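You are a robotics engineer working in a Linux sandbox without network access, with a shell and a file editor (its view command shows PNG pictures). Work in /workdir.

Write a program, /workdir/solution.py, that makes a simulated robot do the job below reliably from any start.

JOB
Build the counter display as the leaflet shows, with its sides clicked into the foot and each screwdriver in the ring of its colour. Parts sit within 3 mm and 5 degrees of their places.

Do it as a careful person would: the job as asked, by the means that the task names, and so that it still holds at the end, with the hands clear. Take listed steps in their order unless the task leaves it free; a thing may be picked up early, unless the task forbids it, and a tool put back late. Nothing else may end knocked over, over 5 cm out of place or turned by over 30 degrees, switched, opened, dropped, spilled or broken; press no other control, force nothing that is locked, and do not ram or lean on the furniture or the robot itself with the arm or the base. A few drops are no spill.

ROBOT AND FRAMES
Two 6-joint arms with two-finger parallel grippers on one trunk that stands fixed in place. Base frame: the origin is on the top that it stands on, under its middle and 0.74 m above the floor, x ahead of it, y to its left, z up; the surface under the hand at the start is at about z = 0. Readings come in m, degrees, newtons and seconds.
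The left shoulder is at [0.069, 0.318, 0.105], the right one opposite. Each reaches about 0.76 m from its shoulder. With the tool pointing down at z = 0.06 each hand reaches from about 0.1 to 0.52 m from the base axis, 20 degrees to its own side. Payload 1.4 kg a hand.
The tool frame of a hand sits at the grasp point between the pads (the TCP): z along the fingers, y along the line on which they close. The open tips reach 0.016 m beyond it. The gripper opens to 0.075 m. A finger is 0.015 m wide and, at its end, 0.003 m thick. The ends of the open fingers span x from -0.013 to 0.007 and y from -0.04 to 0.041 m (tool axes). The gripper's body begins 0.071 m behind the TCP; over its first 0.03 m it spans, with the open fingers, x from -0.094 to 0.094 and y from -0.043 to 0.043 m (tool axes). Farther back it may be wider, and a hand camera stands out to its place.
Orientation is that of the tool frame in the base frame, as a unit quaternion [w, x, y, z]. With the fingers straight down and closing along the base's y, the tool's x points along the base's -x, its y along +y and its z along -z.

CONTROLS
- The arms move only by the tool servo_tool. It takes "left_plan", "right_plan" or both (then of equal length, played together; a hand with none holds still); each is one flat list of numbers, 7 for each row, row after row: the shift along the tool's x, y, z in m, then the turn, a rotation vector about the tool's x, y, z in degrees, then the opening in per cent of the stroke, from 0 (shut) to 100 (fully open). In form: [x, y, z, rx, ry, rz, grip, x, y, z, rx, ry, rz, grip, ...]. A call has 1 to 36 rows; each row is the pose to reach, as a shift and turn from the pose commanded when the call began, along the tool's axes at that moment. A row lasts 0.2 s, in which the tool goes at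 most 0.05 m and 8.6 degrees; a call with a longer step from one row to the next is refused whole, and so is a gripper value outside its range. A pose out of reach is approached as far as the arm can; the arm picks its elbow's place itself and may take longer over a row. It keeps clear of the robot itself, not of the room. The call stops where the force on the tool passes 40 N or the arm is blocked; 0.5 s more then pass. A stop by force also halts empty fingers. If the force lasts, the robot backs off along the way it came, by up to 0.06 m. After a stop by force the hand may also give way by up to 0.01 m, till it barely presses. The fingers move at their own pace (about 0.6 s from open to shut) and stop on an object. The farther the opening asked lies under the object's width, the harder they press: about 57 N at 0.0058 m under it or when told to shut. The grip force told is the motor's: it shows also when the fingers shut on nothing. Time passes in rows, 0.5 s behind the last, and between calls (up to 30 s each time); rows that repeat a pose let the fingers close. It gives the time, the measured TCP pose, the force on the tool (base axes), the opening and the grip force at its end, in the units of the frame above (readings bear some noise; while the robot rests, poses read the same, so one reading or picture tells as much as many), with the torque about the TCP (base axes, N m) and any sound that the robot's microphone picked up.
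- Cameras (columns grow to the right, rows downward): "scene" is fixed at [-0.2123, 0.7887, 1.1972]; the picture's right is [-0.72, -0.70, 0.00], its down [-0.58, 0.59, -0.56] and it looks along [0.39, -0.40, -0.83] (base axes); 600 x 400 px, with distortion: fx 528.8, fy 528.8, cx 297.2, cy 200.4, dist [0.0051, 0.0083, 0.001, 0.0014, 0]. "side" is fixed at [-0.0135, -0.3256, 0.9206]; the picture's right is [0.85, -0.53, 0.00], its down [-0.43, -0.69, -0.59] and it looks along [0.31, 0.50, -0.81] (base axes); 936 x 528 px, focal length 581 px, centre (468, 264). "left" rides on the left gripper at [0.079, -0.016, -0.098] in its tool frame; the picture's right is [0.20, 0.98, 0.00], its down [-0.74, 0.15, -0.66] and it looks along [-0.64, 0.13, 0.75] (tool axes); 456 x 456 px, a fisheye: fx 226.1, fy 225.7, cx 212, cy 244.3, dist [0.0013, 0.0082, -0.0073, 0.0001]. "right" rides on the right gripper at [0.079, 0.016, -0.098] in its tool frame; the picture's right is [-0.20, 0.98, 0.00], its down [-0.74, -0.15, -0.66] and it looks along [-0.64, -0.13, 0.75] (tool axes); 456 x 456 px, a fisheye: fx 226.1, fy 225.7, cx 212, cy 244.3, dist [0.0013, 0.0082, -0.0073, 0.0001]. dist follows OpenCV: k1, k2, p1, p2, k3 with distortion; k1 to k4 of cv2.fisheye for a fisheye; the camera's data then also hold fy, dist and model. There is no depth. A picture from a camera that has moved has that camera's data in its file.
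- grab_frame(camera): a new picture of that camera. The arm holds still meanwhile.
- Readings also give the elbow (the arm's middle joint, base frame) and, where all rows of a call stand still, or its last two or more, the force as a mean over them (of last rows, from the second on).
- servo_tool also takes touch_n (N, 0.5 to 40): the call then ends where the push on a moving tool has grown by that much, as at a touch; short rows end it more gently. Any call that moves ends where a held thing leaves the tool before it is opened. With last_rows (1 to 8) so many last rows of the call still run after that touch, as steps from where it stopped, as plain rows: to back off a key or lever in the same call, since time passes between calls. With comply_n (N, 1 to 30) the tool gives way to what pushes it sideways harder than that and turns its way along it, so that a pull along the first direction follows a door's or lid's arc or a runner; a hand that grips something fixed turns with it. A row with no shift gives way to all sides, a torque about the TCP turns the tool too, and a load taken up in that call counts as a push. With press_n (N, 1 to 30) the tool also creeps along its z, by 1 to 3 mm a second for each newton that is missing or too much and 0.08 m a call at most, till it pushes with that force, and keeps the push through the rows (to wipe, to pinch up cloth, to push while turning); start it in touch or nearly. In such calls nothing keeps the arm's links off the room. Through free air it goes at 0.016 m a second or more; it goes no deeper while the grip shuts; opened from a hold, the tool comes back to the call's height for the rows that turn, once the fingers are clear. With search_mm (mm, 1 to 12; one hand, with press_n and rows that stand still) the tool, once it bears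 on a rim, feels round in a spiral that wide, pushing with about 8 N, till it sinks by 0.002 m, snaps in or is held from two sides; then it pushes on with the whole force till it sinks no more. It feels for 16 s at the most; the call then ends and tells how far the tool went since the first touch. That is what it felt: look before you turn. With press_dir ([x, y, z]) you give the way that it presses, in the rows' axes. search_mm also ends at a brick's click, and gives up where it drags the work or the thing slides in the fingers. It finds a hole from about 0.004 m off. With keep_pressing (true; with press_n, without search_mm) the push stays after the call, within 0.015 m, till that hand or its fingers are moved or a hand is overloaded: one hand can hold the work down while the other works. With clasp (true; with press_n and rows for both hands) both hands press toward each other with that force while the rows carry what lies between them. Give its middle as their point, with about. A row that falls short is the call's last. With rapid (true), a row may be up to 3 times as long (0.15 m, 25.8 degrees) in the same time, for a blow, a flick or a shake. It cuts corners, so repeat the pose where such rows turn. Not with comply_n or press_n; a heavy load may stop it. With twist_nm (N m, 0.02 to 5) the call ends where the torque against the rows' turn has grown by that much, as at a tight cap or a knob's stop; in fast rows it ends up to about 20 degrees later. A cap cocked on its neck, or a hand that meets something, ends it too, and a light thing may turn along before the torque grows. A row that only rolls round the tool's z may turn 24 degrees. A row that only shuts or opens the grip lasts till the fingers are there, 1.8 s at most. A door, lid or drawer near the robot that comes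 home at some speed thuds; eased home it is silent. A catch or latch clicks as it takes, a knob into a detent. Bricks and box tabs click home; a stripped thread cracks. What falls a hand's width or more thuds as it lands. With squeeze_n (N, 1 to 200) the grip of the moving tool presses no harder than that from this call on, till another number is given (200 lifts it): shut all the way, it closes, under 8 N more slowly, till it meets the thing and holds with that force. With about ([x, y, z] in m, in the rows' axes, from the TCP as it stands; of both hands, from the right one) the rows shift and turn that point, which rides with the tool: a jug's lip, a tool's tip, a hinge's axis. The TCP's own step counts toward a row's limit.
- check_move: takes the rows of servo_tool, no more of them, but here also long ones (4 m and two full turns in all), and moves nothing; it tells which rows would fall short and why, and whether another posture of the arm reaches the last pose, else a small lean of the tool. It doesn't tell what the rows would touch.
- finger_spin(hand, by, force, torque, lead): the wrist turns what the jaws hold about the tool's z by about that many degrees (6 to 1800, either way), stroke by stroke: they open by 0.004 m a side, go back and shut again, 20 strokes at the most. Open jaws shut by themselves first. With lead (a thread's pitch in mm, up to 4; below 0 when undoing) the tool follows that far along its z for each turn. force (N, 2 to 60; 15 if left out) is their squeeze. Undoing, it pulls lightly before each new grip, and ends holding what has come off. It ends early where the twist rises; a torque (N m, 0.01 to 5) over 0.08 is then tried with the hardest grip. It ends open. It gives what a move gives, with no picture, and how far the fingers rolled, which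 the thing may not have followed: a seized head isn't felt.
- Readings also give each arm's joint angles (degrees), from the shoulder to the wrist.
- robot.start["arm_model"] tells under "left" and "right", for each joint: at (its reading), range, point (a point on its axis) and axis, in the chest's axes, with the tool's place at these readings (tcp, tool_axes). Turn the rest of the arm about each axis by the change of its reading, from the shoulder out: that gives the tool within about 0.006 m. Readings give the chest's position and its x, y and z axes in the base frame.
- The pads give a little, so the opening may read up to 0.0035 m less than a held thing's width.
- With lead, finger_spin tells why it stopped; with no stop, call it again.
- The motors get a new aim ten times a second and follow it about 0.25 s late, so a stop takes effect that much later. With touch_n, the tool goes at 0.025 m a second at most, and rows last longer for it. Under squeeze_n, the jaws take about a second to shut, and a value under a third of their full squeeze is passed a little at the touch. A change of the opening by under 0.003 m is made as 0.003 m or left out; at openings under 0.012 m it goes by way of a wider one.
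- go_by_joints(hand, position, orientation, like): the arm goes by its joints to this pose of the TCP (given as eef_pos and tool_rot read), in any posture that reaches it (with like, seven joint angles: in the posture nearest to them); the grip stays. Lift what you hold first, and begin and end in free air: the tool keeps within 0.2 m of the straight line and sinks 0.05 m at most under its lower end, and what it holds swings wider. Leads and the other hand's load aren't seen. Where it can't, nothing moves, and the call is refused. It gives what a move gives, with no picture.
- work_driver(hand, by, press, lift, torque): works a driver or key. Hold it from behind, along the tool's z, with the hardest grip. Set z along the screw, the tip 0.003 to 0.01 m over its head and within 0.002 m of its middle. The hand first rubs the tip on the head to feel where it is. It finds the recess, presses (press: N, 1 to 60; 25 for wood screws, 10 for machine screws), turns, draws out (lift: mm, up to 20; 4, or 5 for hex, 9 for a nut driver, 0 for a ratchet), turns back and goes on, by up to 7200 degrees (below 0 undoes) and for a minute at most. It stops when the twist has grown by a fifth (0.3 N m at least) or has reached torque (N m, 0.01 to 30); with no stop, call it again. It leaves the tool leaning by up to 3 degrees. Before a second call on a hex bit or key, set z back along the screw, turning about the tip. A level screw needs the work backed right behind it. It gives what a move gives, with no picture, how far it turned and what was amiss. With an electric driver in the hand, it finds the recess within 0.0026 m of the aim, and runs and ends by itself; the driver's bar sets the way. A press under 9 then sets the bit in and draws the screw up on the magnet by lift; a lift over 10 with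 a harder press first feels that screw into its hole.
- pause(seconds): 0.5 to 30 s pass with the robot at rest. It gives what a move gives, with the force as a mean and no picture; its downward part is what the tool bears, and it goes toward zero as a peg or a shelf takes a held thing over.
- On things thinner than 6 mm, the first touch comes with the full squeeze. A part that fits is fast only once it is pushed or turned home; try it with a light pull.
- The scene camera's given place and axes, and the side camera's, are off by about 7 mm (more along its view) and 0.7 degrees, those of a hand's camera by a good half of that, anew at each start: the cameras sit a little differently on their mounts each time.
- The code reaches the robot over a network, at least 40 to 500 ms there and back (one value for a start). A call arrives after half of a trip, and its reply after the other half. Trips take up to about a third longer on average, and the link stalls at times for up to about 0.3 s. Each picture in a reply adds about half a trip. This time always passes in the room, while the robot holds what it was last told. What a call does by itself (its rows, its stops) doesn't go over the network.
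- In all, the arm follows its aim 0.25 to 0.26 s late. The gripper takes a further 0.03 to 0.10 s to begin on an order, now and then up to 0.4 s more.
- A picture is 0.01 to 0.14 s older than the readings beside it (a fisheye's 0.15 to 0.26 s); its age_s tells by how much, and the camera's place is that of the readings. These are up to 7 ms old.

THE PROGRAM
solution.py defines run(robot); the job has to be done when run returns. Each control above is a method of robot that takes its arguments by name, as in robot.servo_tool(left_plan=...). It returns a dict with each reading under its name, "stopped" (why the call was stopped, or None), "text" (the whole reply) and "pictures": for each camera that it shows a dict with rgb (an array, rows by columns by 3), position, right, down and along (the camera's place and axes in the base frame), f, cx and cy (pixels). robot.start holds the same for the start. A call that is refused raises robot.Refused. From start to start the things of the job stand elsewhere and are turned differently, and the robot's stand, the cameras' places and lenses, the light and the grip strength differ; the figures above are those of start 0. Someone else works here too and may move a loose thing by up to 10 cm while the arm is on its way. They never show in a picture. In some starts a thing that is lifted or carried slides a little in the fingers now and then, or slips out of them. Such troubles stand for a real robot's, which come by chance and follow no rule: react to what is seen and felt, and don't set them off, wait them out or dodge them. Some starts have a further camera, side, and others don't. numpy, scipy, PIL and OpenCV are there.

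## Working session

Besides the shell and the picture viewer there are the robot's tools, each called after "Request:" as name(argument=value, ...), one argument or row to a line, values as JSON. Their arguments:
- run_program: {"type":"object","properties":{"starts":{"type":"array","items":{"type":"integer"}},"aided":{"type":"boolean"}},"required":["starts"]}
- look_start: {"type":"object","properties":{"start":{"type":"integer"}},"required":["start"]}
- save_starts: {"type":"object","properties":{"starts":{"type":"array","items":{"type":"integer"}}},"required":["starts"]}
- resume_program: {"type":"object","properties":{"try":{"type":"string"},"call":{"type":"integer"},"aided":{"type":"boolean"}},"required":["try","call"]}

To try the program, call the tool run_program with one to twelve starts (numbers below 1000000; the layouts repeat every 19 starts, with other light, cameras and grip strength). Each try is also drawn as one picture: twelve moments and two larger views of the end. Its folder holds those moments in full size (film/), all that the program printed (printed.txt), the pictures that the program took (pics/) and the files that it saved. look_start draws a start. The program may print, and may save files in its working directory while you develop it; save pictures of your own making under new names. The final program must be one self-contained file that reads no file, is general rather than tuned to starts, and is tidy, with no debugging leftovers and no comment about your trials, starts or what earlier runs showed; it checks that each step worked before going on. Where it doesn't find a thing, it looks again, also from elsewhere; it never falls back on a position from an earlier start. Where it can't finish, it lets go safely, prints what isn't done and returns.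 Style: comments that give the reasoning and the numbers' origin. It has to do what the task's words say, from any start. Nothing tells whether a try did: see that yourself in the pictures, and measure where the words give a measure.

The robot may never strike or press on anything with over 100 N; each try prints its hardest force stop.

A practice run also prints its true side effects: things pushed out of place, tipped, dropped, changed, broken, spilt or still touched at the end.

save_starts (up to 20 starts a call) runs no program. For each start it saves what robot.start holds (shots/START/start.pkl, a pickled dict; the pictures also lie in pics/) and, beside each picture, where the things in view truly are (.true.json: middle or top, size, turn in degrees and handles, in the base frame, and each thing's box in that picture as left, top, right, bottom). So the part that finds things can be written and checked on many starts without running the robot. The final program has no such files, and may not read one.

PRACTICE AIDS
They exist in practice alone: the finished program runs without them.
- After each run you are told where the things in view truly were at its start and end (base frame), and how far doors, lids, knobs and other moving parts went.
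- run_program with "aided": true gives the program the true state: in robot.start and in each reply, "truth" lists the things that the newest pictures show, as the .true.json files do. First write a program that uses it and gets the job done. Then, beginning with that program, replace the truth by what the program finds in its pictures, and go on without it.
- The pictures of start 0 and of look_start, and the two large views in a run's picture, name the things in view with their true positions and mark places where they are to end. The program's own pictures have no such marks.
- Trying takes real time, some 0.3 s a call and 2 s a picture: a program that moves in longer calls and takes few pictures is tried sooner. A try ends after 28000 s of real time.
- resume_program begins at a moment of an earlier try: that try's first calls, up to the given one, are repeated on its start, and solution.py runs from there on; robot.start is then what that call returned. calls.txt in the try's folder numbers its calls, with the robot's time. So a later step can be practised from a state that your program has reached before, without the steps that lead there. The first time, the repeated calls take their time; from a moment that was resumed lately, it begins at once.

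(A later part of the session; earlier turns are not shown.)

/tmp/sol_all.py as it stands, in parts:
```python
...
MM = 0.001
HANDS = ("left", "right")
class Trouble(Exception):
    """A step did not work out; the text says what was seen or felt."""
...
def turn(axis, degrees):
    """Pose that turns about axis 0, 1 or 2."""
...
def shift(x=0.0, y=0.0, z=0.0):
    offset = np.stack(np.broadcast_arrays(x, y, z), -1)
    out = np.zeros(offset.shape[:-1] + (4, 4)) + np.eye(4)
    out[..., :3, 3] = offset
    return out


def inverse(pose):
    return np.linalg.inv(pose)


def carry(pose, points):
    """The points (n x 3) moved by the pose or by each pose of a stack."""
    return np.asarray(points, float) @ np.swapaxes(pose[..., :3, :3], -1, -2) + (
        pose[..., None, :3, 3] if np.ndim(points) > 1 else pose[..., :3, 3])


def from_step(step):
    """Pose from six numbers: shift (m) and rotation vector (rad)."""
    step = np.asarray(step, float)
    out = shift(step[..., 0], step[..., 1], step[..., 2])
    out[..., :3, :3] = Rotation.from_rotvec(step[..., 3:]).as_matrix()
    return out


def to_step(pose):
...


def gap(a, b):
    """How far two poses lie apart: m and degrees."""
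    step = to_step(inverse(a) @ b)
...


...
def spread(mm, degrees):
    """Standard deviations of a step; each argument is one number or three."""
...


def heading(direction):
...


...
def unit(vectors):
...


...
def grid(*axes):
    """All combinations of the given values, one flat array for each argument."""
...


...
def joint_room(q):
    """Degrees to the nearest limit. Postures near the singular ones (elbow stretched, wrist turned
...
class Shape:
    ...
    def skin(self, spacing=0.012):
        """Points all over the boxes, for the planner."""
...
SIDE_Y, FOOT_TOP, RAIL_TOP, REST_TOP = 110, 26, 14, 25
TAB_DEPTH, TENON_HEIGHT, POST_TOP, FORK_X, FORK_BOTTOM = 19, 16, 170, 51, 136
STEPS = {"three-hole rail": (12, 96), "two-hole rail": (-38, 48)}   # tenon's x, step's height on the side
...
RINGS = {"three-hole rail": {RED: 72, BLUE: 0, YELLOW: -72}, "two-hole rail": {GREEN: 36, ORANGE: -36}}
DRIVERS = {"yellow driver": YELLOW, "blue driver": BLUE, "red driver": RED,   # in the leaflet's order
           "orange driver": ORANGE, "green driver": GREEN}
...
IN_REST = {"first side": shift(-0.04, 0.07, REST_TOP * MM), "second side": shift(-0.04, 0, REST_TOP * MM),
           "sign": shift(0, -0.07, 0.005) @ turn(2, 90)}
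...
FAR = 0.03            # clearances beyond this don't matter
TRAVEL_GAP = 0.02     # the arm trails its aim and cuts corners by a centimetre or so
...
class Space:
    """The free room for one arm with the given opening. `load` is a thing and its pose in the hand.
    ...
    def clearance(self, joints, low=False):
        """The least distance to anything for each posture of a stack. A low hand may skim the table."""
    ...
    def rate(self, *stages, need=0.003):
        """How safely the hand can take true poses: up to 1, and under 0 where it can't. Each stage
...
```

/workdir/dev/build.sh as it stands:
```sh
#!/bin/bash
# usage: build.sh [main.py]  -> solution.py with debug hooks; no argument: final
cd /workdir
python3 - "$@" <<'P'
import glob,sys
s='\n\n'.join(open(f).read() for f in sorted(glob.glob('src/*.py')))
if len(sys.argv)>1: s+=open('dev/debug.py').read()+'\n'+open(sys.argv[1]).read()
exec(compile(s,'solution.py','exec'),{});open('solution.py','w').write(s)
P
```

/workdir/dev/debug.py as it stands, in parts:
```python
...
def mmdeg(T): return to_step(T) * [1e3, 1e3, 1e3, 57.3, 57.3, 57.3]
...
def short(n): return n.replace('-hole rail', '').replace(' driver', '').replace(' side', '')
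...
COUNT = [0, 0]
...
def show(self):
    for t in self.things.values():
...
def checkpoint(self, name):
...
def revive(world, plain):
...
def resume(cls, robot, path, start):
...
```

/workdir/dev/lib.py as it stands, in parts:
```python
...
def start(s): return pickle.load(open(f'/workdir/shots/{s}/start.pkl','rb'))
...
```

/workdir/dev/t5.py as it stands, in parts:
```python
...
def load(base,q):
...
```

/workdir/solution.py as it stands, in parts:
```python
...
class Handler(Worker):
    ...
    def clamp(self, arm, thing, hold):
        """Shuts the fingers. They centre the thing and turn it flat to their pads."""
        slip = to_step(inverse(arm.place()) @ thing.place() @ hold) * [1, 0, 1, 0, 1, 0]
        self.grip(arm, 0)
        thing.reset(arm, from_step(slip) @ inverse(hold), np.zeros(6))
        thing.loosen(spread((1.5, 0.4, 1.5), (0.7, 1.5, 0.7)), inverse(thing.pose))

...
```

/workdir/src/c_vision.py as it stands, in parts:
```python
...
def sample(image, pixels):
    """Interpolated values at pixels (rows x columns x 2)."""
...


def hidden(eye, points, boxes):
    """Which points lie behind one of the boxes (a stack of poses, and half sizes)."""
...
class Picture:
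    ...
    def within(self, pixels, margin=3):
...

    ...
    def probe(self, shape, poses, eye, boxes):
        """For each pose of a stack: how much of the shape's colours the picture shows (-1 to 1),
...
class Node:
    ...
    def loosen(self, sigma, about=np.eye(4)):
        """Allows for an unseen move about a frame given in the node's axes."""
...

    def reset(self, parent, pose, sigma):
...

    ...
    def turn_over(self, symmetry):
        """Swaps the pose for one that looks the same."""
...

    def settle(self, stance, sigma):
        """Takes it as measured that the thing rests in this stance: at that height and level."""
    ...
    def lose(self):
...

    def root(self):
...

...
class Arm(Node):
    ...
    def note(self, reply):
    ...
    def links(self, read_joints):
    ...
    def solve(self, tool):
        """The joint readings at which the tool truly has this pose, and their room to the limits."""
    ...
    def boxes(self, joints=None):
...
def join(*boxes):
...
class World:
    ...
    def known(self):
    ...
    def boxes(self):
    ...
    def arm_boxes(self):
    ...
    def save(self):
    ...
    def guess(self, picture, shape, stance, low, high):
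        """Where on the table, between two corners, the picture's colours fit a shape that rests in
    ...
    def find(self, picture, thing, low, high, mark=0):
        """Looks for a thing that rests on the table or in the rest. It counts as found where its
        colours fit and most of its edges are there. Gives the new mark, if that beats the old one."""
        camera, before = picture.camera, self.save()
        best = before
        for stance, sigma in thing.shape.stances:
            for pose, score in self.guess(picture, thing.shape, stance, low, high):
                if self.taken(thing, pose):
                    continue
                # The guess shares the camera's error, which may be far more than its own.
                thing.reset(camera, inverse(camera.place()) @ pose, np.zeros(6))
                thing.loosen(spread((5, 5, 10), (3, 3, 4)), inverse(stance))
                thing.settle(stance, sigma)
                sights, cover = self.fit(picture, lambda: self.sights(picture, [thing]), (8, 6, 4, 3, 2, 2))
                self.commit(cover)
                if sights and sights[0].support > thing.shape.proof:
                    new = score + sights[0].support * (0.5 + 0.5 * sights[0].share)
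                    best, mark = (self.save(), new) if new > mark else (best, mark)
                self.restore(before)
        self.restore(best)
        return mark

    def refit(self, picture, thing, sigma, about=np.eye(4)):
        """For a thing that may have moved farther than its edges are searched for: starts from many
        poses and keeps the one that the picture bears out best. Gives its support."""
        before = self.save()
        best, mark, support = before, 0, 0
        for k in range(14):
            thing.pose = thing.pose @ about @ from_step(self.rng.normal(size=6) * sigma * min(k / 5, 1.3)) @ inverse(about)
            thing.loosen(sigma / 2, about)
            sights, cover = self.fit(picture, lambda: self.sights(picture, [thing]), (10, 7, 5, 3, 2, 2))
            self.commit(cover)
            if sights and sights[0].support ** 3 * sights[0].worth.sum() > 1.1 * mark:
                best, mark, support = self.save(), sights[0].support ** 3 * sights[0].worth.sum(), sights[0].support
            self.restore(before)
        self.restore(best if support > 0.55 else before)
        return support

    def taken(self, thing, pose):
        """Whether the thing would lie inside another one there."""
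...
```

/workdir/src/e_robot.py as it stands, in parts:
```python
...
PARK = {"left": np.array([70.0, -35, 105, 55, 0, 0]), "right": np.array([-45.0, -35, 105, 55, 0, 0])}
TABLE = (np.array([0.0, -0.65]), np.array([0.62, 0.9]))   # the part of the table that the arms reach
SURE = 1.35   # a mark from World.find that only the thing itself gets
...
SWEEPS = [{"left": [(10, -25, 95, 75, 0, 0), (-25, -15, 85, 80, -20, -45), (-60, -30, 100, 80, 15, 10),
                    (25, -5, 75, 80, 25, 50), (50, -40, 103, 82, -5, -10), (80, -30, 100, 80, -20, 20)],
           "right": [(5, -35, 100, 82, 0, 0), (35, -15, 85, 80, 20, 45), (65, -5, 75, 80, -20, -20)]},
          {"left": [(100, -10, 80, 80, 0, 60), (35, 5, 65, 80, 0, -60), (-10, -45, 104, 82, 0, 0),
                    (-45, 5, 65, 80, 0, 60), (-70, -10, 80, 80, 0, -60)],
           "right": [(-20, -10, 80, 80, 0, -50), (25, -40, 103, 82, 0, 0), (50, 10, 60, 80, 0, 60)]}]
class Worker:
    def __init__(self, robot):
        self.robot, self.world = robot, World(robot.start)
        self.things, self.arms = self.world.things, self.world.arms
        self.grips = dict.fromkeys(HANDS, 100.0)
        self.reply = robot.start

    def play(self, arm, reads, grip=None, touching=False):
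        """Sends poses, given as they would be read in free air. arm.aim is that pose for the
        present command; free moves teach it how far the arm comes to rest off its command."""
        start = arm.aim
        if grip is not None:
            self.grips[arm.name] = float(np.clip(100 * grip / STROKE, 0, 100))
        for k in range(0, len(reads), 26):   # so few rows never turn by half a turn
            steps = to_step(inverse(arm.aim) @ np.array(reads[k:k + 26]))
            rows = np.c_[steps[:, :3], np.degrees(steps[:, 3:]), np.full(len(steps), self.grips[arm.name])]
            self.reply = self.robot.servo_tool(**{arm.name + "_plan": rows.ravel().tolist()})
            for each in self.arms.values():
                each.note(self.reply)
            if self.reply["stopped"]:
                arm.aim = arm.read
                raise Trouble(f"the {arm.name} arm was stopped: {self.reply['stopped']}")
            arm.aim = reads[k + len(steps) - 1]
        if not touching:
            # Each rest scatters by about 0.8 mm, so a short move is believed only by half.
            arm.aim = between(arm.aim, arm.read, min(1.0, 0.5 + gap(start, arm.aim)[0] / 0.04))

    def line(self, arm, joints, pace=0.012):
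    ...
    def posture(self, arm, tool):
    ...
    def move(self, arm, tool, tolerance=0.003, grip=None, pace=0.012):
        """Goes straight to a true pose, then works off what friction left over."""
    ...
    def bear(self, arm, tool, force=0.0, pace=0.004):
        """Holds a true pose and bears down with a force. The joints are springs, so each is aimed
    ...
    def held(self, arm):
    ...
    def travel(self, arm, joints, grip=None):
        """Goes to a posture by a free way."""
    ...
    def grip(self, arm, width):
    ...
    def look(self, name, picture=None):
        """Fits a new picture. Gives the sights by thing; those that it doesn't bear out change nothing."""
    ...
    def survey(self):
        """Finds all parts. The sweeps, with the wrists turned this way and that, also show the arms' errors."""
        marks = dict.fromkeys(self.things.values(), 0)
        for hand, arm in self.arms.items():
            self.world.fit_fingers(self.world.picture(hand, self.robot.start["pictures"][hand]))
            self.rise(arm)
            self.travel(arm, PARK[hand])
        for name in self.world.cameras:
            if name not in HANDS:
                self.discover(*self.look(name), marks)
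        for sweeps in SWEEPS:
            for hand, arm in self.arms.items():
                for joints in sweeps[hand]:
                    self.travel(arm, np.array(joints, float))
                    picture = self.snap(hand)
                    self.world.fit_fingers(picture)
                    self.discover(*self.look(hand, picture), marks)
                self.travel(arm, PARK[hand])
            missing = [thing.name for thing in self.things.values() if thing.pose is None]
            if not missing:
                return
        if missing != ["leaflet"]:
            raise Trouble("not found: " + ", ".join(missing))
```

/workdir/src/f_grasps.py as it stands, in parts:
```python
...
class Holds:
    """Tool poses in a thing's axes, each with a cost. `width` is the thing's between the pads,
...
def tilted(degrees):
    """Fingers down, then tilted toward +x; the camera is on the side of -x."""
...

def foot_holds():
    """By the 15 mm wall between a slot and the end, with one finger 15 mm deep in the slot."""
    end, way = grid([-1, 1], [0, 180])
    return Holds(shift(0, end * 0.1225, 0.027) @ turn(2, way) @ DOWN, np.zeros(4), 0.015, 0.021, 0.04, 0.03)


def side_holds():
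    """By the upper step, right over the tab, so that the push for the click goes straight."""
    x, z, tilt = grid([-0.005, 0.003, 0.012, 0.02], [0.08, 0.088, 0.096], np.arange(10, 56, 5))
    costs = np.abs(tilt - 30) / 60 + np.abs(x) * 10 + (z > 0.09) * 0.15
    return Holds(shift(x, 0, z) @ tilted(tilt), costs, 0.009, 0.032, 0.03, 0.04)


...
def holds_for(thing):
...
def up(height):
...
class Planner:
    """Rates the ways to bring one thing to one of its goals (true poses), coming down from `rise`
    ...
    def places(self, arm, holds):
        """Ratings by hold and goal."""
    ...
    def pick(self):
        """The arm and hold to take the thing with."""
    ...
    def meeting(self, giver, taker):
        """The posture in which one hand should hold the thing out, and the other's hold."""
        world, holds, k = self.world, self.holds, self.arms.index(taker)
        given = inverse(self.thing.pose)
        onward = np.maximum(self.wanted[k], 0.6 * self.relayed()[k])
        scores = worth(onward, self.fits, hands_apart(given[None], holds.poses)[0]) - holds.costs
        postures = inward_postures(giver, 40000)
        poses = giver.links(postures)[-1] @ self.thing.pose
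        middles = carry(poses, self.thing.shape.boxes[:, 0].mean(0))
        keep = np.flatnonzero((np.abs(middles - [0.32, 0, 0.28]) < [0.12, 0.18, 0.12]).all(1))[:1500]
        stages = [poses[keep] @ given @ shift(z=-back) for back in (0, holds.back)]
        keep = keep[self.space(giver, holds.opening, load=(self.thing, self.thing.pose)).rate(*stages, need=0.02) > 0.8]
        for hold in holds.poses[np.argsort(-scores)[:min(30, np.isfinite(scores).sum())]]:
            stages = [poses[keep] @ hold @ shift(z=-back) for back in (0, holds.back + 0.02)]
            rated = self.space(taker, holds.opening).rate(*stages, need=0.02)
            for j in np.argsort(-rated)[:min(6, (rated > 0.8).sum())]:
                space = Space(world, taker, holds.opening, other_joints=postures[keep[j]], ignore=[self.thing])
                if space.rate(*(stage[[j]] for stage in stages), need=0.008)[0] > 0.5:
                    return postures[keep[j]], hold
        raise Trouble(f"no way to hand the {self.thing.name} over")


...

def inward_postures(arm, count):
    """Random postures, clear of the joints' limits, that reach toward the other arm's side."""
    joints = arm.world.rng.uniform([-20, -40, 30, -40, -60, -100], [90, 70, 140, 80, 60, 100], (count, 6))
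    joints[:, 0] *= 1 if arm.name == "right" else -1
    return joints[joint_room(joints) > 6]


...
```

View /workdir/v/a.png

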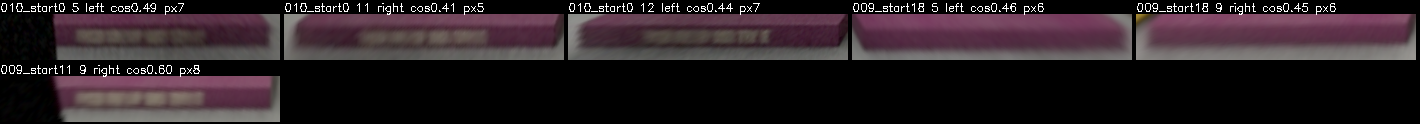

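```bash
cd /workdir; python3 - <<'E'
p='src/f_grasps.py';s=open(p).read()
a=s.index('def foot_holds');b=s.index('def side_holds')
s=s[:a]+'''def foot_holds():
    """By the 15 mm wall between a slot and the end, with one finger 17 mm deep in the slot."""
    end, way, tilt = grid([-1, 1], [0, 180], [-20, -10, 0, 10, 20])
    return Holds(shift(0, end * 0.1225, 0.025) @ turn(2, way) @ tilted(tilt), np.abs(tilt) / 100, 0.015, 0.02, 0.05, 0.03)


'''+s[b:]
a=s.index('def inward_postures')
s=s[:a]+'''def postures_toward(arm, point, count):
    """Random postures, clear of the joints' limits, that reach roughly toward a point."""
    joints = arm.world.rng.uniform([-55, -40, 30, -40, -60, -100], [55, 70, 140, 80, 60, 100], (count, 6))
    joints[:, 0] += heading(point - arm.base[:3, 3])
    return joints[joint_room(joints) > 6]


def plan_view(world, arm, points, facing):
    """A posture from which the hand's camera shows the points from near by, as nearly against the
    direction `facing` as it can. Gives a score for it, too."""
    joints = postures_toward(arm, points.mean(0), 30000)
    eyes = arm.links(joints)[-1] @ arm.camera.pose
    local = carry(inverse(eyes), points)
    distance = np.linalg.norm(local, axis=-1)
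    square = np.minimum(unit(eyes[:, :3, 3] - points.mean(0)) @ facing, 0.8)
    scores = square / np.maximum(distance.mean(1), 0.22) * ((local[..., 2] / distance).min(1) > 0.68)
    best = np.argsort(-scores)[:400]
    room = join(*(other.boxes() for other in world.arms.values() if other is not arm), world.boxes())
    seen = np.array([1 - hidden(eyes[k, :3, 3], points, join(room, arm.boxes(joints[k]))).mean() for k in best])
    scores = scores[best] * seen ** 2 * (Space(world, arm, arm.width).clearance(joints[best]) > FAR - MM)
    return scores.max(), joints[best[scores.argmax()]]
'''
s=s.replace('''        postures = inward_postures(giver, 40000)
''','''        centre = np.array([0.32, 0, 0.28])
        postures = postures_toward(giver, centre, 40000)
''').replace("np.abs(middles - [0.32, 0, 0.28])","np.abs(middles - centre)")
open(p,'w').write(s)

p='src/c_vision.py';s=open(p).read()
s=s.replace('''        camera, before = picture.camera, self.save()
        best = before
        for stance, sigma in thing.shape.stances:
            for pose, score in self.guess(picture, thing.shape, stance, low, high):
                if self.taken(thing, pose):
                    continue
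''','''        camera, before = picture.camera, self.save()
        best, last = before, thing.lost if thing.pose is None else thing.place()
        for stance, sigma in thing.shape.stances:
            for pose, score in self.guess(picture, thing.shape, stance, low, high):
                if self.taken(thing, pose):
                    continue
                if thing.name in ("foot", "rest") and last is not None and pose[:3, 0] @ last[:3, 0] < 0:
                    pose = pose @ turn(2, 180)   # they look alike from both ends
''')
s=s.replace('''    def refit(self''','''    def find_near(self, picture, thing, sight):
        """Checks whether a thing on the table fits better somewhere near by, where someone may have put it."""
        place, mark = thing.place(), 0
        if sight:
            value, seen = picture.probe(thing.shape, place[None], picture.camera.place(), self.arm_boxes())
            mark = value[0] / (seen[0] + 0.25) + sight.support * (0.5 + 0.5 * sight.share)
        mark = max(mark + 0.2, 0.9)
        return self.find(picture, thing, place[:2, 3] - 0.14, place[:2, 3] + 0.14, mark) > mark

    def refit(self''')
open(p,'w').write(s)

p='src/e_robot.py';s=open(p).read()
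s=s.replace('''        self.reply = robot.start
''','''        self.sounds = ""
''')
s=s.replace('''            self.reply = self.robot.servo_tool(**{arm.name + "_plan": rows.ravel().tolist()})
            for each in self.arms.values():
                each.note(self.reply)
            if self.reply["stopped"]:
                arm.aim = arm.read
                raise Trouble(f"the {arm.name} arm was stopped: {self.reply['stopped']}")
''','''            try:
                reply = self.robot.servo_tool(**{arm.name + "_plan": rows.ravel().tolist()})
            except self.robot.Refused as refusal:
                raise Trouble(f"a move was refused: {refusal}") from None
            self.sounds += str(reply.get("heard", ""))
            for each in self.arms.values():
                each.note(reply)
            if reply["stopped"]:
                arm.aim = arm.read
                raise Trouble(f"the {arm.name} arm was stopped: {reply['stopped']}")
''')
s=s.replace('''            if not missing:
                return
        if missing != ["leaflet"]:
            raise Trouble("not found: " + ", ".join(missing))
''','''            if not missing:
                break
        if set(missing) - {"leaflet"}:
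            raise Trouble("not found: " + ", ".join(missing))
        across = [thing.place()[1, 3] for thing in self.world.known() if thing.name not in RINGS]
        self.world.breadth = (min(across), max(across))
''')
open(p,'w').write(s)

p='dev/debug.py';s=open(p).read()
s=s.replace('''t{self.reply["time"]:.0f}\'''','''t{LAST[0]["time"]:.0f}\'''')
a=s.index('def play(');b=s.index('_find = World.find')
s=s[:a]+'''LAST = [{'time': 0}]
class Spy:
    def __init__(s, robot): s.robot, s.start, s.Refused = robot, robot.start, robot.Refused
    def grab_frame(s, **k): return s.robot.grab_frame(**k)
    def servo_tool(s, **k):
        COUNT[1] += 1
        r = LAST[0] = s.robot.servo_tool(**k); h = list(k)[0][:-5]
        if r['stopped'] or r.get('heard'): print('   call', COUNT[1], r['stopped'], r.get('heard'), 'F', r[h + '_force'], 'w', r[h + '_width'])
        return r
_init = Worker.__init__
def init(self, robot): _init(self, Spy(robot) if hasattr(robot, 'Refused') else robot)
Worker.__init__ = init
def force(arm): return np.array(LAST[0][arm.name + '_force'])
'''+s[b:]
s=s.replace("Worker.look, Worker.snap, Worker.play = look, snap, play","Worker.look, Worker.snap = look, snap")
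s=s.replace("pickle.dump((plain, self.grips), open(name + '.ck', 'wb')); print('checkpoint', name, 'call', COUNT[1], 'time', self.reply['time'])",
 "pickle.dump((plain, self.grips, self.world.breadth), open(name + '.ck', 'wb')); print('checkpoint', name, 'call', COUNT[1], 'time', LAST[0]['time'])")
s=s[:s.index('def resume')]+'''def resume(cls, robot, run, name):
    import glob
    d = glob.glob(f'/workdir/runs/{run}*')[0]
    class R: pass
    r = R(); r.start = pickle.load(open(f'/workdir/shots/{int(d.split("start")[1].split("_")[0]) % 38}/start.pkl', 'rb'))
    self = cls(r); self.robot = Spy(robot)
    plain, self.grips, self.world.breadth = pickle.load(open(f'{d}/{name}.ck', 'rb')); revive(self.world, plain)
    return self
'''
open(p,'w').write(s)
E
cat > src/g_handling.py <<'E'
# ---------------------------------------------------------------------------------------------
# Taking and placing parts
# ---------------------------------------------------------------------------------------------

SLIDE = spread((1.5, 0.2, 1.5), (0.4, 1.5, 0.4))   # in the tool's axes: a held thing slides along the pads
EMPTY = 0.002   # shut fingers read less than this; on the thinnest part they read 0.004 m


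class Handler(Worker):
    def park(self, arm):
        if np.abs(arm.read_joints - PARK[arm.name]).max() > 5:
            self.travel(arm, PARK[arm.name])

    def other(self, arm):
        return next(each for each in self.arms.values() if each is not arm)

    def go(self, arm, tool):
        self.travel(arm, self.posture(arm, tool))

    def watch(self, arm, *wanted):
        """Looks, and follows what has been moved on the table: the wanted things, or what they stand
        on, and whatever else is not where it was."""
        picture, sights = self.look(arm.name)
        roots = [thing.root() for thing in wanted]
        roots += [thing for thing, sight in sights.items() if sight.support < 0.45 and sight.share > 0.5]
        moved = [root for root in dict.fromkeys(roots) if root.shape and root.parent is None
                 and root.name != "leaflet" and self.world.find_near(picture, root, sights.get(root))]
        return self.look(arm.name, picture) if moved else (picture, sights)

    def search(self, thing):
        """Looks for a missing thing from above, first from the postures nearest to where it was."""
        last, mark = thing.lost[:3, 3], 0
        views = [(self.arms[hand], np.array(joints, float)) for sweeps in SWEEPS for hand in HANDS for joints in sweeps[hand]]

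        def off_centre(view):
            eye = view[0].links(view[1])[-1] @ view[0].camera.pose
            local = carry(inverse(eye), last)
            return np.linalg.norm(local) * (2 - unit(local)[2]) ** 3

        for arm, joints in sorted(views, key=off_centre):
            if not self.held(arm) and self.space(arm, others=False).clearance(joints[None])[0] > TRAVEL_GAP:
                self.park(self.other(arm))
                self.travel(arm, joints)
                found = self.world.find(self.watch(arm)[0], thing, *TABLE, mark)
                if found > SURE or found == mark > 0:
                    return
                mark = found
        if thing.pose is None:
            raise Trouble(f"the {thing.name} is nowhere to be seen")

    def inspect(self, arm):
        """Looks at a held thing, which may have slid in the pads, and at what lies round it."""
        thing = self.held(arm)
        if arm.width < EMPTY:
            raise Trouble(f"the {thing.name} is not in the hand")
        thing.loosen(SLIDE, inverse(thing.pose))
        picture, sights = self.watch(arm)
        if thing not in sights or sights[thing].support < 0.7:
            self.world.refit(picture, thing, 3 * SLIDE, inverse(thing.pose))
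            picture, sights = self.look(arm.name, picture)
        return sights

    def reach(self, arm, thing, hold, holds):
        """Brings the open fingers round a thing, with a look at each stage. Gives up, with False,
        if the thing turns out to lie elsewhere."""
        planned = thing.place()

        def tool(back):
            return thing.place() @ hold @ shift(z=-back)

        self.grip(arm, holds.opening)
        far = holds.back + 0.05
        backs = [far, holds.back] if self.space(arm).rate(tool(far)[None], need=0.01)[0] > 0 else [holds.back] * 2
        self.go(arm, tool(backs[0]))
        thing.loosen(spread(1, 0.5))
        for back in backs[1:] + [0]:
            sights = self.watch(arm, thing)[1]
            if thing not in sights or sights[thing].support < 0.45:
                if thing.parent is not self.other(arm):
                    thing.root().lose()
                raise Trouble(f"the {thing.name} is not where it was")
            moved, turned = gap(planned, thing.place())
            if moved > 0.015 or turned > 10:
                return False
            self.move(arm, tool(back), pace=0.008)
        self.look(arm.name)
        self.move(arm, tool(0), 0.0012)
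        return True

    def clamp(self, arm, thing, hold):
        """Shuts the fingers. They centre the thing and turn it flat to their pads."""
        slip = to_step(inverse(arm.place()) @ thing.place() @ hold) * [1, 0, 1, 0, 1, 0]
        self.grip(arm, 0)
        if arm.width < EMPTY:
            raise Trouble(f"the fingers missed the {thing.name}")
        thing.reset(arm, from_step(slip) @ inverse(hold), np.zeros(6))
        thing.loosen(spread((0.5, 0.4, 0.5), (0.7, 0.5, 0.7)), inverse(thing.pose))

    def take(self, thing, planner):
        arm, hold = planner.pick()
        self.park(self.other(arm))
        if self.reach(arm, thing, hold, planner.holds):
            self.clamp(arm, thing, hold)
            self.move(arm, up(planner.holds.lift) @ arm.place(), 0.004, pace=0.006)
            self.inspect(arm)

    def hand_over(self, thing, planner):
        giver, taker = thing.parent, self.other(thing.parent)
        joints, hold = planner.meeting(giver, taker)
        self.park(taker)
        self.travel(giver, joints)
        self.inspect(giver)
        if self.reach(taker, thing, hold, planner.holds):
            self.clamp(taker, thing, hold)
            self.grip(giver, planner.holds.opening)
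            self.move(giver, giver.place() @ shift(z=-planner.holds.back - 0.02), 0.01)
            self.inspect(taker)
            self.park(giver)
        else:
            self.move(taker, taker.place() @ shift(z=-0.03), 0.01)

    def lay_down(self, thing, spot, holds):
        """Puts a held thing on the table or on the rest."""
        arm = thing.parent

        def tool(height):
            return up(height) @ spot @ inverse(thing.pose)

        self.go(arm, tool(holds.lift))
        self.inspect(arm)
        self.move(arm, tool(0.006), pace=0.006)
        self.bear(arm, tool(-0.001), pace=0.002)
        self.grip(arm, holds.opening)
        stance, sigma = thing.shape.stances[0]
        thing.loosen(spread(1.5, 3))
        thing.settle(up(spot[2, 3] - stance[2, 3]) @ stance, sigma)
        self.move(arm, arm.place() @ shift(z=-holds.back), 0.005, pace=0.008)
        self.watch(arm, thing)

    def obtain(self, thing, goals, rise, ignore=()):
        """Gets a thing into a hand that can bring it to one of its goals, which a function gives, as
        they may move. Tells which."""
        for _ in range(8):
            if thing.root().pose is None:
                self.search(thing.root())
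            planner = Planner(self.world, thing, goals(), rise, ignore)
            if thing.parent not in self.arms.values():
                self.take(thing, planner)
                continue
            ratings = planner.places(thing.parent, inverse(thing.pose)[None])[0]
            if ratings.max() > 0.05:
                return ratings.argmax()
            if thing.name in IN_REST:
                self.hand_over(thing, planner)
            else:
                self.lay_down(thing, planner.spot(), planner.holds)
        raise Trouble(f"found no hold that brings the {thing.name} to its place")

    def recover(self):
        """After a trouble: notes what has left the hands, and draws them away from what they may touch."""
        for arm in self.arms.values():
            thing = self.held(arm)
            if thing and arm.width < EMPTY:
                thing.lose()
            if not self.held(arm) and self.grips[arm.name] == 0:
                self.grip(arm, arm.width + 0.012)
            space, tool = self.space(arm), arm.place()
            if space.clearance(arm.read_joints[None])[0] < 0.01:
                ways = np.array([up(rise) @ tool @ shift(z=-back) for rise, back in zip(*grid([0, 0.025, 0.05], [0, 0.04]))][1:])
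                ways = ways[[1, 3]] if self.held(arm) else ways
                joints, room = arm.solve(ways)
                self.move(arm, ways[np.argmax(space.clearance(joints) + np.minimum(room, 0))], 0.01, pace=0.006)
E
cat > src/h_job.py <<'E'
# ---------------------------------------------------------------------------------------------
# The job
# ---------------------------------------------------------------------------------------------

class Seat:
    """Where a part goes. `goals` are its equally good final poses in the base part's axes, `points`
    those of its points that enter the openings, `entry` the height over the goal at which they meet
    the rims, `play` the clearance there in x and y (m)."""

    def __init__(self, part, base, goals, points, entry, play):
        self.part, self.base, self.goals = part, base, np.reshape(goals, (-1, 4, 4))
        self.points, self.entry, self.play = np.array(points, float), entry, np.array(play)
        self.goal = self.goals[0]

    def offsets(self):
        """How far the entering points are off their final places, in the base part's axes."""
        return carry(inverse(self.base.place()) @ self.part.place(), self.points) - carry(self.goal, self.points)


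def seats(things):
    """The leaflet's steps 2 to 7, in its order."""
    foot, ends = things["foot"], [(0, -SIDE_Y * MM, 0), (0, SIDE_Y * MM, 0)]
    out = [Seat(things[name], foot, shift(0, y * MM, FOOT_TOP * MM), [(0, 0, -TAB_DEPTH * MM)], TAB_DEPTH * MM, (0.0025, 0.0005))
           for name, y in (("first side", SIDE_Y), ("second side", -SIDE_Y))]
    out += [Seat(things[name], foot, shift(x * MM, 0, (FOOT_TOP + z) * MM), ends, TENON_HEIGHT * MM, (0.0015, 0.0005))
            for name, (x, z) in STEPS.items()]
    out.append(Seat(things["sign"], foot, shift(FORK_X * MM, 0, (FOOT_TOP + FORK_BOTTOM) * MM) @ turn(2, np.array([0, 180])),
                    ends, (POST_TOP - FORK_BOTTOM) * MM, (0.0015, 0.01)))
    for name, colour in DRIVERS.items():
        rail, shaft = next(rail for rail in RINGS if colour in RINGS[rail]), things[name].shape.shaft
        goals = shift(0, RINGS[rail][colour] * MM, RAIL_TOP * MM) @ turn(2, np.arange(0, 360, 10))
        out.append(Seat(things[name], things[rail], goals, [(0, 0, -shaft)], shaft, (0.002, 0.002)))
    return out


class Builder(Handler):
    def face_front(self):
        """Finds the foot's front: pale lettering runs 60 mm either way from the middle of that face."""
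        foot = self.things["foot"]
        y, z = grid(np.arange(-115, 116, 5.0), [10, 13, 16])
        face, middle, ends = np.c_[np.full(len(y), -66.0), y, z] * MM, np.abs(y) < 55, np.abs(y) > 75
        views = [(*plan_view(self.world, arm, carry(pose, face[::8]), -pose[:3, 0]), arm, flip)
                 for arm in self.arms.values() for flip in (0, 180) for pose in [foot.place() @ turn(2, flip)]]
        for score, joints, arm, flip in sorted(views, key=lambda view: -view[0]):
            if score <= 0:
                break
            self.park(self.other(arm))
            self.travel(arm, joints)
            picture = self.watch(arm, foot)[0]
            eye, points = arm.camera.place(), carry(foot.place() @ turn(2, flip), face)
            pixels = picture.pixels(carry(inverse(eye), points))
            seen = picture.within(pixels) & ~hidden(eye[:3, 3], points, join(self.world.boxes(), self.world.arm_boxes()))
            green = sample(picture.rgb, pixels[None])[0, :, 1]   # purple has little of it
            if min((seen & middle).sum(), (seen & ends).sum()) > 12:
                paler = green[seen & middle].mean() / np.median(green[seen & ends])
                foot.turn_over(turn(2, flip if paler > 1.3 else flip + 180))
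                return
        raise Trouble("the foot's front can't be seen")

    def set_foot(self):
        """Step 1. The arms can only build with the front toward them, so a foot that lies otherwise is turned."""
        foot, rng = self.things["foot"], self.world.rng
        if abs(heading(foot.place()[:3, 0])) < 25:
            return
        steps = rng.normal(size=(3, 3000)) * [[0.025], [0.04], [8]]
        goals = shift(0.33 + steps[0], foot.place()[1, 3] + steps[1]) @ turn(2, steps[2])
        points = carry(goals, foot.shape.skin(0.015) * [1, 1, 0] + [0, 0, 0.013])
        room = Space(self.world, self.arms["left"], 0, ignore=[foot], others=False).distance(points, np.zeros(points.shape[1]))
        goals = goals[np.argsort(np.abs(steps[2]) / 2000 + np.abs(steps[0]) / 5 - room)[:30]]
        self.lay_down(foot, goals[self.obtain(foot, lambda: goals, foot_holds().lift)], foot_holds())

    def tool(self, seat, height, spot=(0, 0)):
        """The hand's pose that holds the part this high over its goal."""
        return seat.base.place() @ shift(*spot, height) @ seat.goal @ inverse(seat.part.pose)

    def engage(self, seat, depth=0.008):
        """Gets the part into its openings. The arm rests less exactly than their play, so it pecks:
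        each miss rules out the place where it came down. Gives the place that let it in."""
        arm, above = seat.part.parent, seat.entry + 0.004
        spots = np.stack(grid(*[np.linspace(-0.004, 0.004, 33)] * 2), -1)
        odds = 1 / (1 + (spots ** 2).sum(1) / 0.0012 ** 2) ** 2
        hits = 1 / (1 + (((spots[:, None] - spots) / (seat.play + 0.0003)) ** 4).sum(-1))
        for peck in range(20):
            spot = spots[(hits @ odds).argmax()]
            self.move(arm, self.tool(seat, above, spot), 0.002, pace=0.006)
            if peck % 2 == 0:
                self.inspect(arm)
            self.move(arm, self.tool(seat, above, spot), 0.001)
            self.bear(arm, self.tool(seat, seat.entry - depth, spot), pace=0.002)
            if seat.offsets()[:, 2].mean() < seat.entry - 0.3 * depth:
                self.inspect(arm)
            offsets = seat.offsets()
            where = offsets.mean(0)[:2]
            if offsets[:, 2].max() < seat.entry - 0.4 * depth:
                return where
            odds *= 1 - 0.8 * hits[np.linalg.norm(spots - where, axis=1).argmin()]
            self.bear(arm, self.tool(seat, above, spot))
        raise Trouble(f"the {seat.part.name} does not go in")

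    def click(self, seat, spot):
        """Pushes a side home, harder and harder till its catch is heard."""
        arm, self.sounds = seat.part.parent, ""
        for force in range(0, 35, 5):
            self.bear(arm, self.tool(seat, 0, spot), force)
            if "snap" in self.sounds or "click" in self.sounds:
                self.bear(arm, self.tool(seat, 0, spot))
                return
        self.bear(arm, self.tool(seat, seat.entry + 0.008, spot))
        raise Trouble(f"the {seat.part.name} did not click")

    def install(self, seat):
        part, holds, rise = seat.part, holds_for(seat.part), seat.entry + 0.01
        lower = part.name == "two-hole rail"
        seat.goal = seat.goals[self.obtain(part, lambda: seat.base.place() @ seat.goals, rise,
                                           [self.things["three-hole rail"]] * lower)]
        arm = part.parent
        self.park(self.other(arm))
        self.go(arm, self.tool(seat, rise + 0.005))
        self.inspect(arm)
        spot = self.engage(seat)
        if "side" in part.name:
            self.click(seat, spot)
        elif not lower:
            self.bear(arm, self.tool(seat, 0, spot), pace=0.005)
        self.grip(arm, arm.width + (0.006 if lower else 0.014))
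        part.reset(seat.base, seat.goal, spread((1, 1, 3), 1.5))
        self.move(arm, arm.place() @ shift(z=-holds.back), 0.005, pace=0.008)
        self.watch(arm)

    def build(self):
        self.survey()
        self.face_front()
        self.set_foot()
        for seat in seats(self.things):
            self.install(seat)
        for arm in self.arms.values():
            self.park(arm)


def run(robot):
    Builder(robot).build()
E
cat >> dev/debug.py <<'E'
def wrapm(cls, name, before=None, after=None):
    old = getattr(cls, name)
    def new(self, *a, **k):
        if before: before(self, *a)
        out = old(self, *a, **k)
        if after: after(self, out, *a)
        return out
    setattr(cls, name, new)
def holdtext(h): return f'at {(h[:3,3]*1e3).round(0)} z {h[:3,2]} x {h[:3,0]}'
wrapm(Planner, 'pick', None, lambda s, o: print(' PICK', s.thing.name, o[0].name, holdtext(o[1])))
wrapm(Planner, 'meeting', None, lambda s, o, *a: print(' MEET', o[0].round(), holdtext(o[1])))
wrapm(Handler, 'lay_down', lambda s, t, sp, h: print(' LAY', t.name, sp[:3, 3]))
wrapm(Handler, 'search', lambda s, t: print(' SEARCH', t.name))
def _cl(s, o, arm, t, hold): s.hold0 = hold; print('   clamp w', arm.width, mmdeg(t.pose @ hold).round(1))
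wrapm(Handler, 'clamp', None, _cl)
wrapm(Handler, 'inspect', None, lambda s, o, arm: print('     in hand w', arm.width, mmdeg(s.held(arm).pose @ getattr(s, 'hold0', inverse(s.held(arm).pose))).round(1)))
wrapm(World, 'refit', None, lambda s, o, p, t, *a: print('     refit', t.name, round(o, 2)))
SEAT = [None]
def seattext(): return str((SEAT[0].offsets() * 1e3).ravel().round(1)) + ' rot ' + str(mmdeg(inverse(SEAT[0].goal) @ inverse(SEAT[0].base.place()) @ SEAT[0].part.place())[3:].round(1))
def _in(s, seat): SEAT[0] = seat; print('INSTALL', seat.part.name, 't', LAST[0]['time'], 'call', COUNT[1])
def _done(s, o, seat): print(' DONE', seat.part.name, seattext()); checkpoint(s, short(seat.part.name))
wrapm(Builder, 'install', _in, _done)
wrapm(Worker, 'bear', None, lambda s, o, arm, tool, *f: SEAT[0] and print('     bear', f, seattext(), 'F', force(arm)))
wrapm(Builder, 'face_front', None, lambda s, o: (show(s), checkpoint(s, 'front')))
wrapm(Builder, 'engage', lambda s, seat, *a: checkpoint(s, short(seat.part.name) + '_above'))
E
echo "" > dev/x0.py; dev/build.sh dev/x0.py
```

```text
(no output)
```

Request:
run_program(
  starts=[3],
)

```text
start 3: the program ran to its end; ended at 880 s after 382 calls; force stops 0; side effects: none; picture: runs/017_start3/film.png
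truly, at the start (base frame, m): display foot middle [0.351, 0.159, 0.013], turned -95.0 degrees; display sign middle [0.288, -0.156, 0.06], turned 1.0 degrees; green stubby screwdriver middle [0.223, 0.362, 0.013], turned -3.0 degrees; orange stubby screwdriver middle [0.197, 0.488, 0.013], turned 36.0 degrees; two-hole rail middle [0.162, 0.228, 0.007], turned 88.0 degrees; red screwdriver middle [0.365, 0.433, 0.013], turned 90.0 degrees; blue screwdriver middle [0.44, 0.514, 0.013], turned 87.0 degrees; yellow screwdriver middle [0.388, 0.38, 0.013], turned 87.0 degrees; three-hole rail middle [0.465, 0.165, 0.007], turned -90.0 degrees; stepped display side middle [0.247, -0.016, 0.101], turned -89.0 degrees; stepped display side middle [0.248, -0.086, 0.101], turned -89.0 degrees; clear model cover middle [0.425, -0.37, 0.012], turned -90.0 degrees; yellow selector cam middle [0.265, -0.273, 0.029], turned -20.0 degrees; toothed ratchet wheel middle [0.275, -0.36, 0.025], turned -90.0 degrees; yellow bit holder carton middle [0.245, 0.71, 0.008], turned 5.0 degrees; wide bronze bush middle [0.27, -0.45, 0.005], turned -90.0 degrees
truly, at the end (base frame, m): display foot middle [0.351, 0.159, 0.013], turned -95.0 degrees; display sign middle [0.401, 0.157, 0.216], turned 85.0 degrees; green stubby screwdriver middle [0.316, 0.199, 0.098], turned -82.0 degrees; orange stubby screwdriver middle [0.31, 0.125, 0.098], turned -117.0 degrees; two-hole rail middle [0.313, 0.162, 0.081], turned -95.0 degrees; red screwdriver middle [0.368, 0.23, 0.136], turned -155.0 degrees; blue screwdriver middle [0.364, 0.159, 0.136], turned -65.0 degrees; yellow screwdriver middle [0.358, 0.087, 0.136], turned -65.0 degrees; three-hole rail middle [0.363, 0.158, 0.129], turned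 -95.0 degrees; stepped display side middle [0.36, 0.269, 0.102], turned -95.0 degrees; stepped display side middle [0.341, 0.049, 0.102], turned -94.0 degrees; wide bronze bush middle [0.27, -0.45, 0.005], turned -90.0 degrees; toothed ratchet wheel middle [0.275, -0.36, 0.025], turned -90.0 degrees; ratchet model base middle [0.325, -0.62, 0.037], turned -90.0 degrees; yellow bit holder carton middle [0.245, 0.71, 0.008], turned 5.0 degrees; yellow selector cam middle [0.265, -0.273, 0.029], turned -20.0 degrees
truly, parts that move: brown mailer right inner wall turns from 90 (shut) to 0 (open) degrees: -0 at the start, -0 to -0 on the way, -0 at the end
:0.88/68 red:0.87/49 green:0.70/56
     in hand w 0.0278 [-1.  -0.1 -1.  -0.4 -0.   0.7]
checkpoint green_above call 352 time 814.4
  look 104 left c354 t818 [ 0.  -0.2 -0.6 -0.  -0.2 -0.1] foot:0.73/43 leaflet:0.74/14 sign:0.86/98 first:0.94/119 second:0.95/65 three:0.82/113 two:0.75/218 yellow:0.79/85 blue:0.85/66 red:0.87/45 orange:0.45/55 green:0.75/56
     in hand w 0.0278 [-1.5 -0.2 -0.6 -0.4 -0.8  1. ]
     bear () [ 3.8 -2.4 40.1] rot [1.2 0.9 0.1] F [0.5 0.7 2.3]
     bear () [ 0.2  0.4 43.4] rot [ 0.2 -0.   0.1] F [ 0.3  0.8 -0.9]
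     bear () [ 3.4 -2.9 39.8] rot [1.2 0.8 0.1] F [0.4 0.2 1.6]
     bear () [-0.2 -0.  43.4] rot [ 0.2 -0.1  0.1] F [-0.3  0.7 -1.9]
  look 105 left c364 t837 [ 0.1 -0.2  0.7 -0.1  0.   0. ] orange:0.42/55 foot:0.65/46 leaflet:0.75/14 sign:0.90/95 first:0.93/117 second:0.97/67 three:0.80/112 two:0.76/216 yellow:0.85/84 blue:0.91/61 red:0.84/46 green:0.77/56
     in hand w 0.0278 [-1.4 -0.2 -0.6 -0.3 -1.   1. ]
     bear () [ 2.7 -2.7 40. ] rot [1.1 0.9 0. ] F [ 0.9 -0.3  1.6]
     bear () [-0.3 -0.5 44.4] rot [ 0.2  0.1 -0.2] F [-1.  -0.4 -2.2]
     bear () [ 3.4 -2.2 39.9] rot [0.8 0.9 0.1] F [-0.1 -1.   1.6]
     bear () [-0.7  1.1 42.7] rot [-0.3 -0.1  0. ] F [ 1.4  0.3 -1. ]
  look 106 left c373 t854 [ 0.   0.  -0.  -0.1 -0.1 -0. ] foot:0.66/47 leaflet:0.74/15 sign:0.88/95 first:0.93/115 second:0.95/67 three:0.85/107 two:0.75/218 yellow:0.82/84 blue:0.89/60 red:0.85/47 orange:0.49/55 green:0.77/56
     in hand w 0.0278 [-1.7 -0.2 -0.3 -0.2 -0.6  0.9]
     bear () [-0.6  0.8 34.4] rot [-0.1 -0.3  0. ] F [0.6 0.4 1.5]
  look 107 left c376 t860 [ 0.4 -0.3  0.2 -0.  -0.   0. ] foot:0.77/51 leaflet:0.77/12 sign:0.76/90 first:0.94/113 second:0.96/71 three:0.82/109 two:0.79/205 yellow:0.77/88 blue:0.81/59 red:0.76/49 orange:0.45/56 green:0.66/50
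     refit green driver 0.72
  look 108 left c376 t860 [-0. -0. -0. -0. -0. -0.] foot:0.77/51 leaflet:0.77/12 sign:0.76/90 first:0.94/113 second:0.96/71 three:0.82/109 two:0.80/205 yellow:0.76/88 blue:0.81/59 red:0.77/50 orange:0.52/56 green:0.70/50
     in hand w 0.0278 [-1.2  0.3 -0.1  1.7 -1.   1.4]
     bear () [0.2 0.9 2.5] rot [-0.2 -0.1 -0.3] F [0.5 1.4 0.3]
  look 109 left c380 t869 [ 0.3  0.   0.6 -0.  -0.   0.1] leaflet:0.24/32 foot:0.84/128 sign:0.82/66 first:0.94/104 second:0.96/86 three:0.79/83 two:0.78/119 yellow:0.77/84 blue:0.83/43 red:0.84/70 orange:0.64/57 green:0.70/56
 DONE green driver [-0.6  0.4 -0.2] rot [ 0.1 -0.3  0.5]
checkpoint green call 380 time 868.9
```

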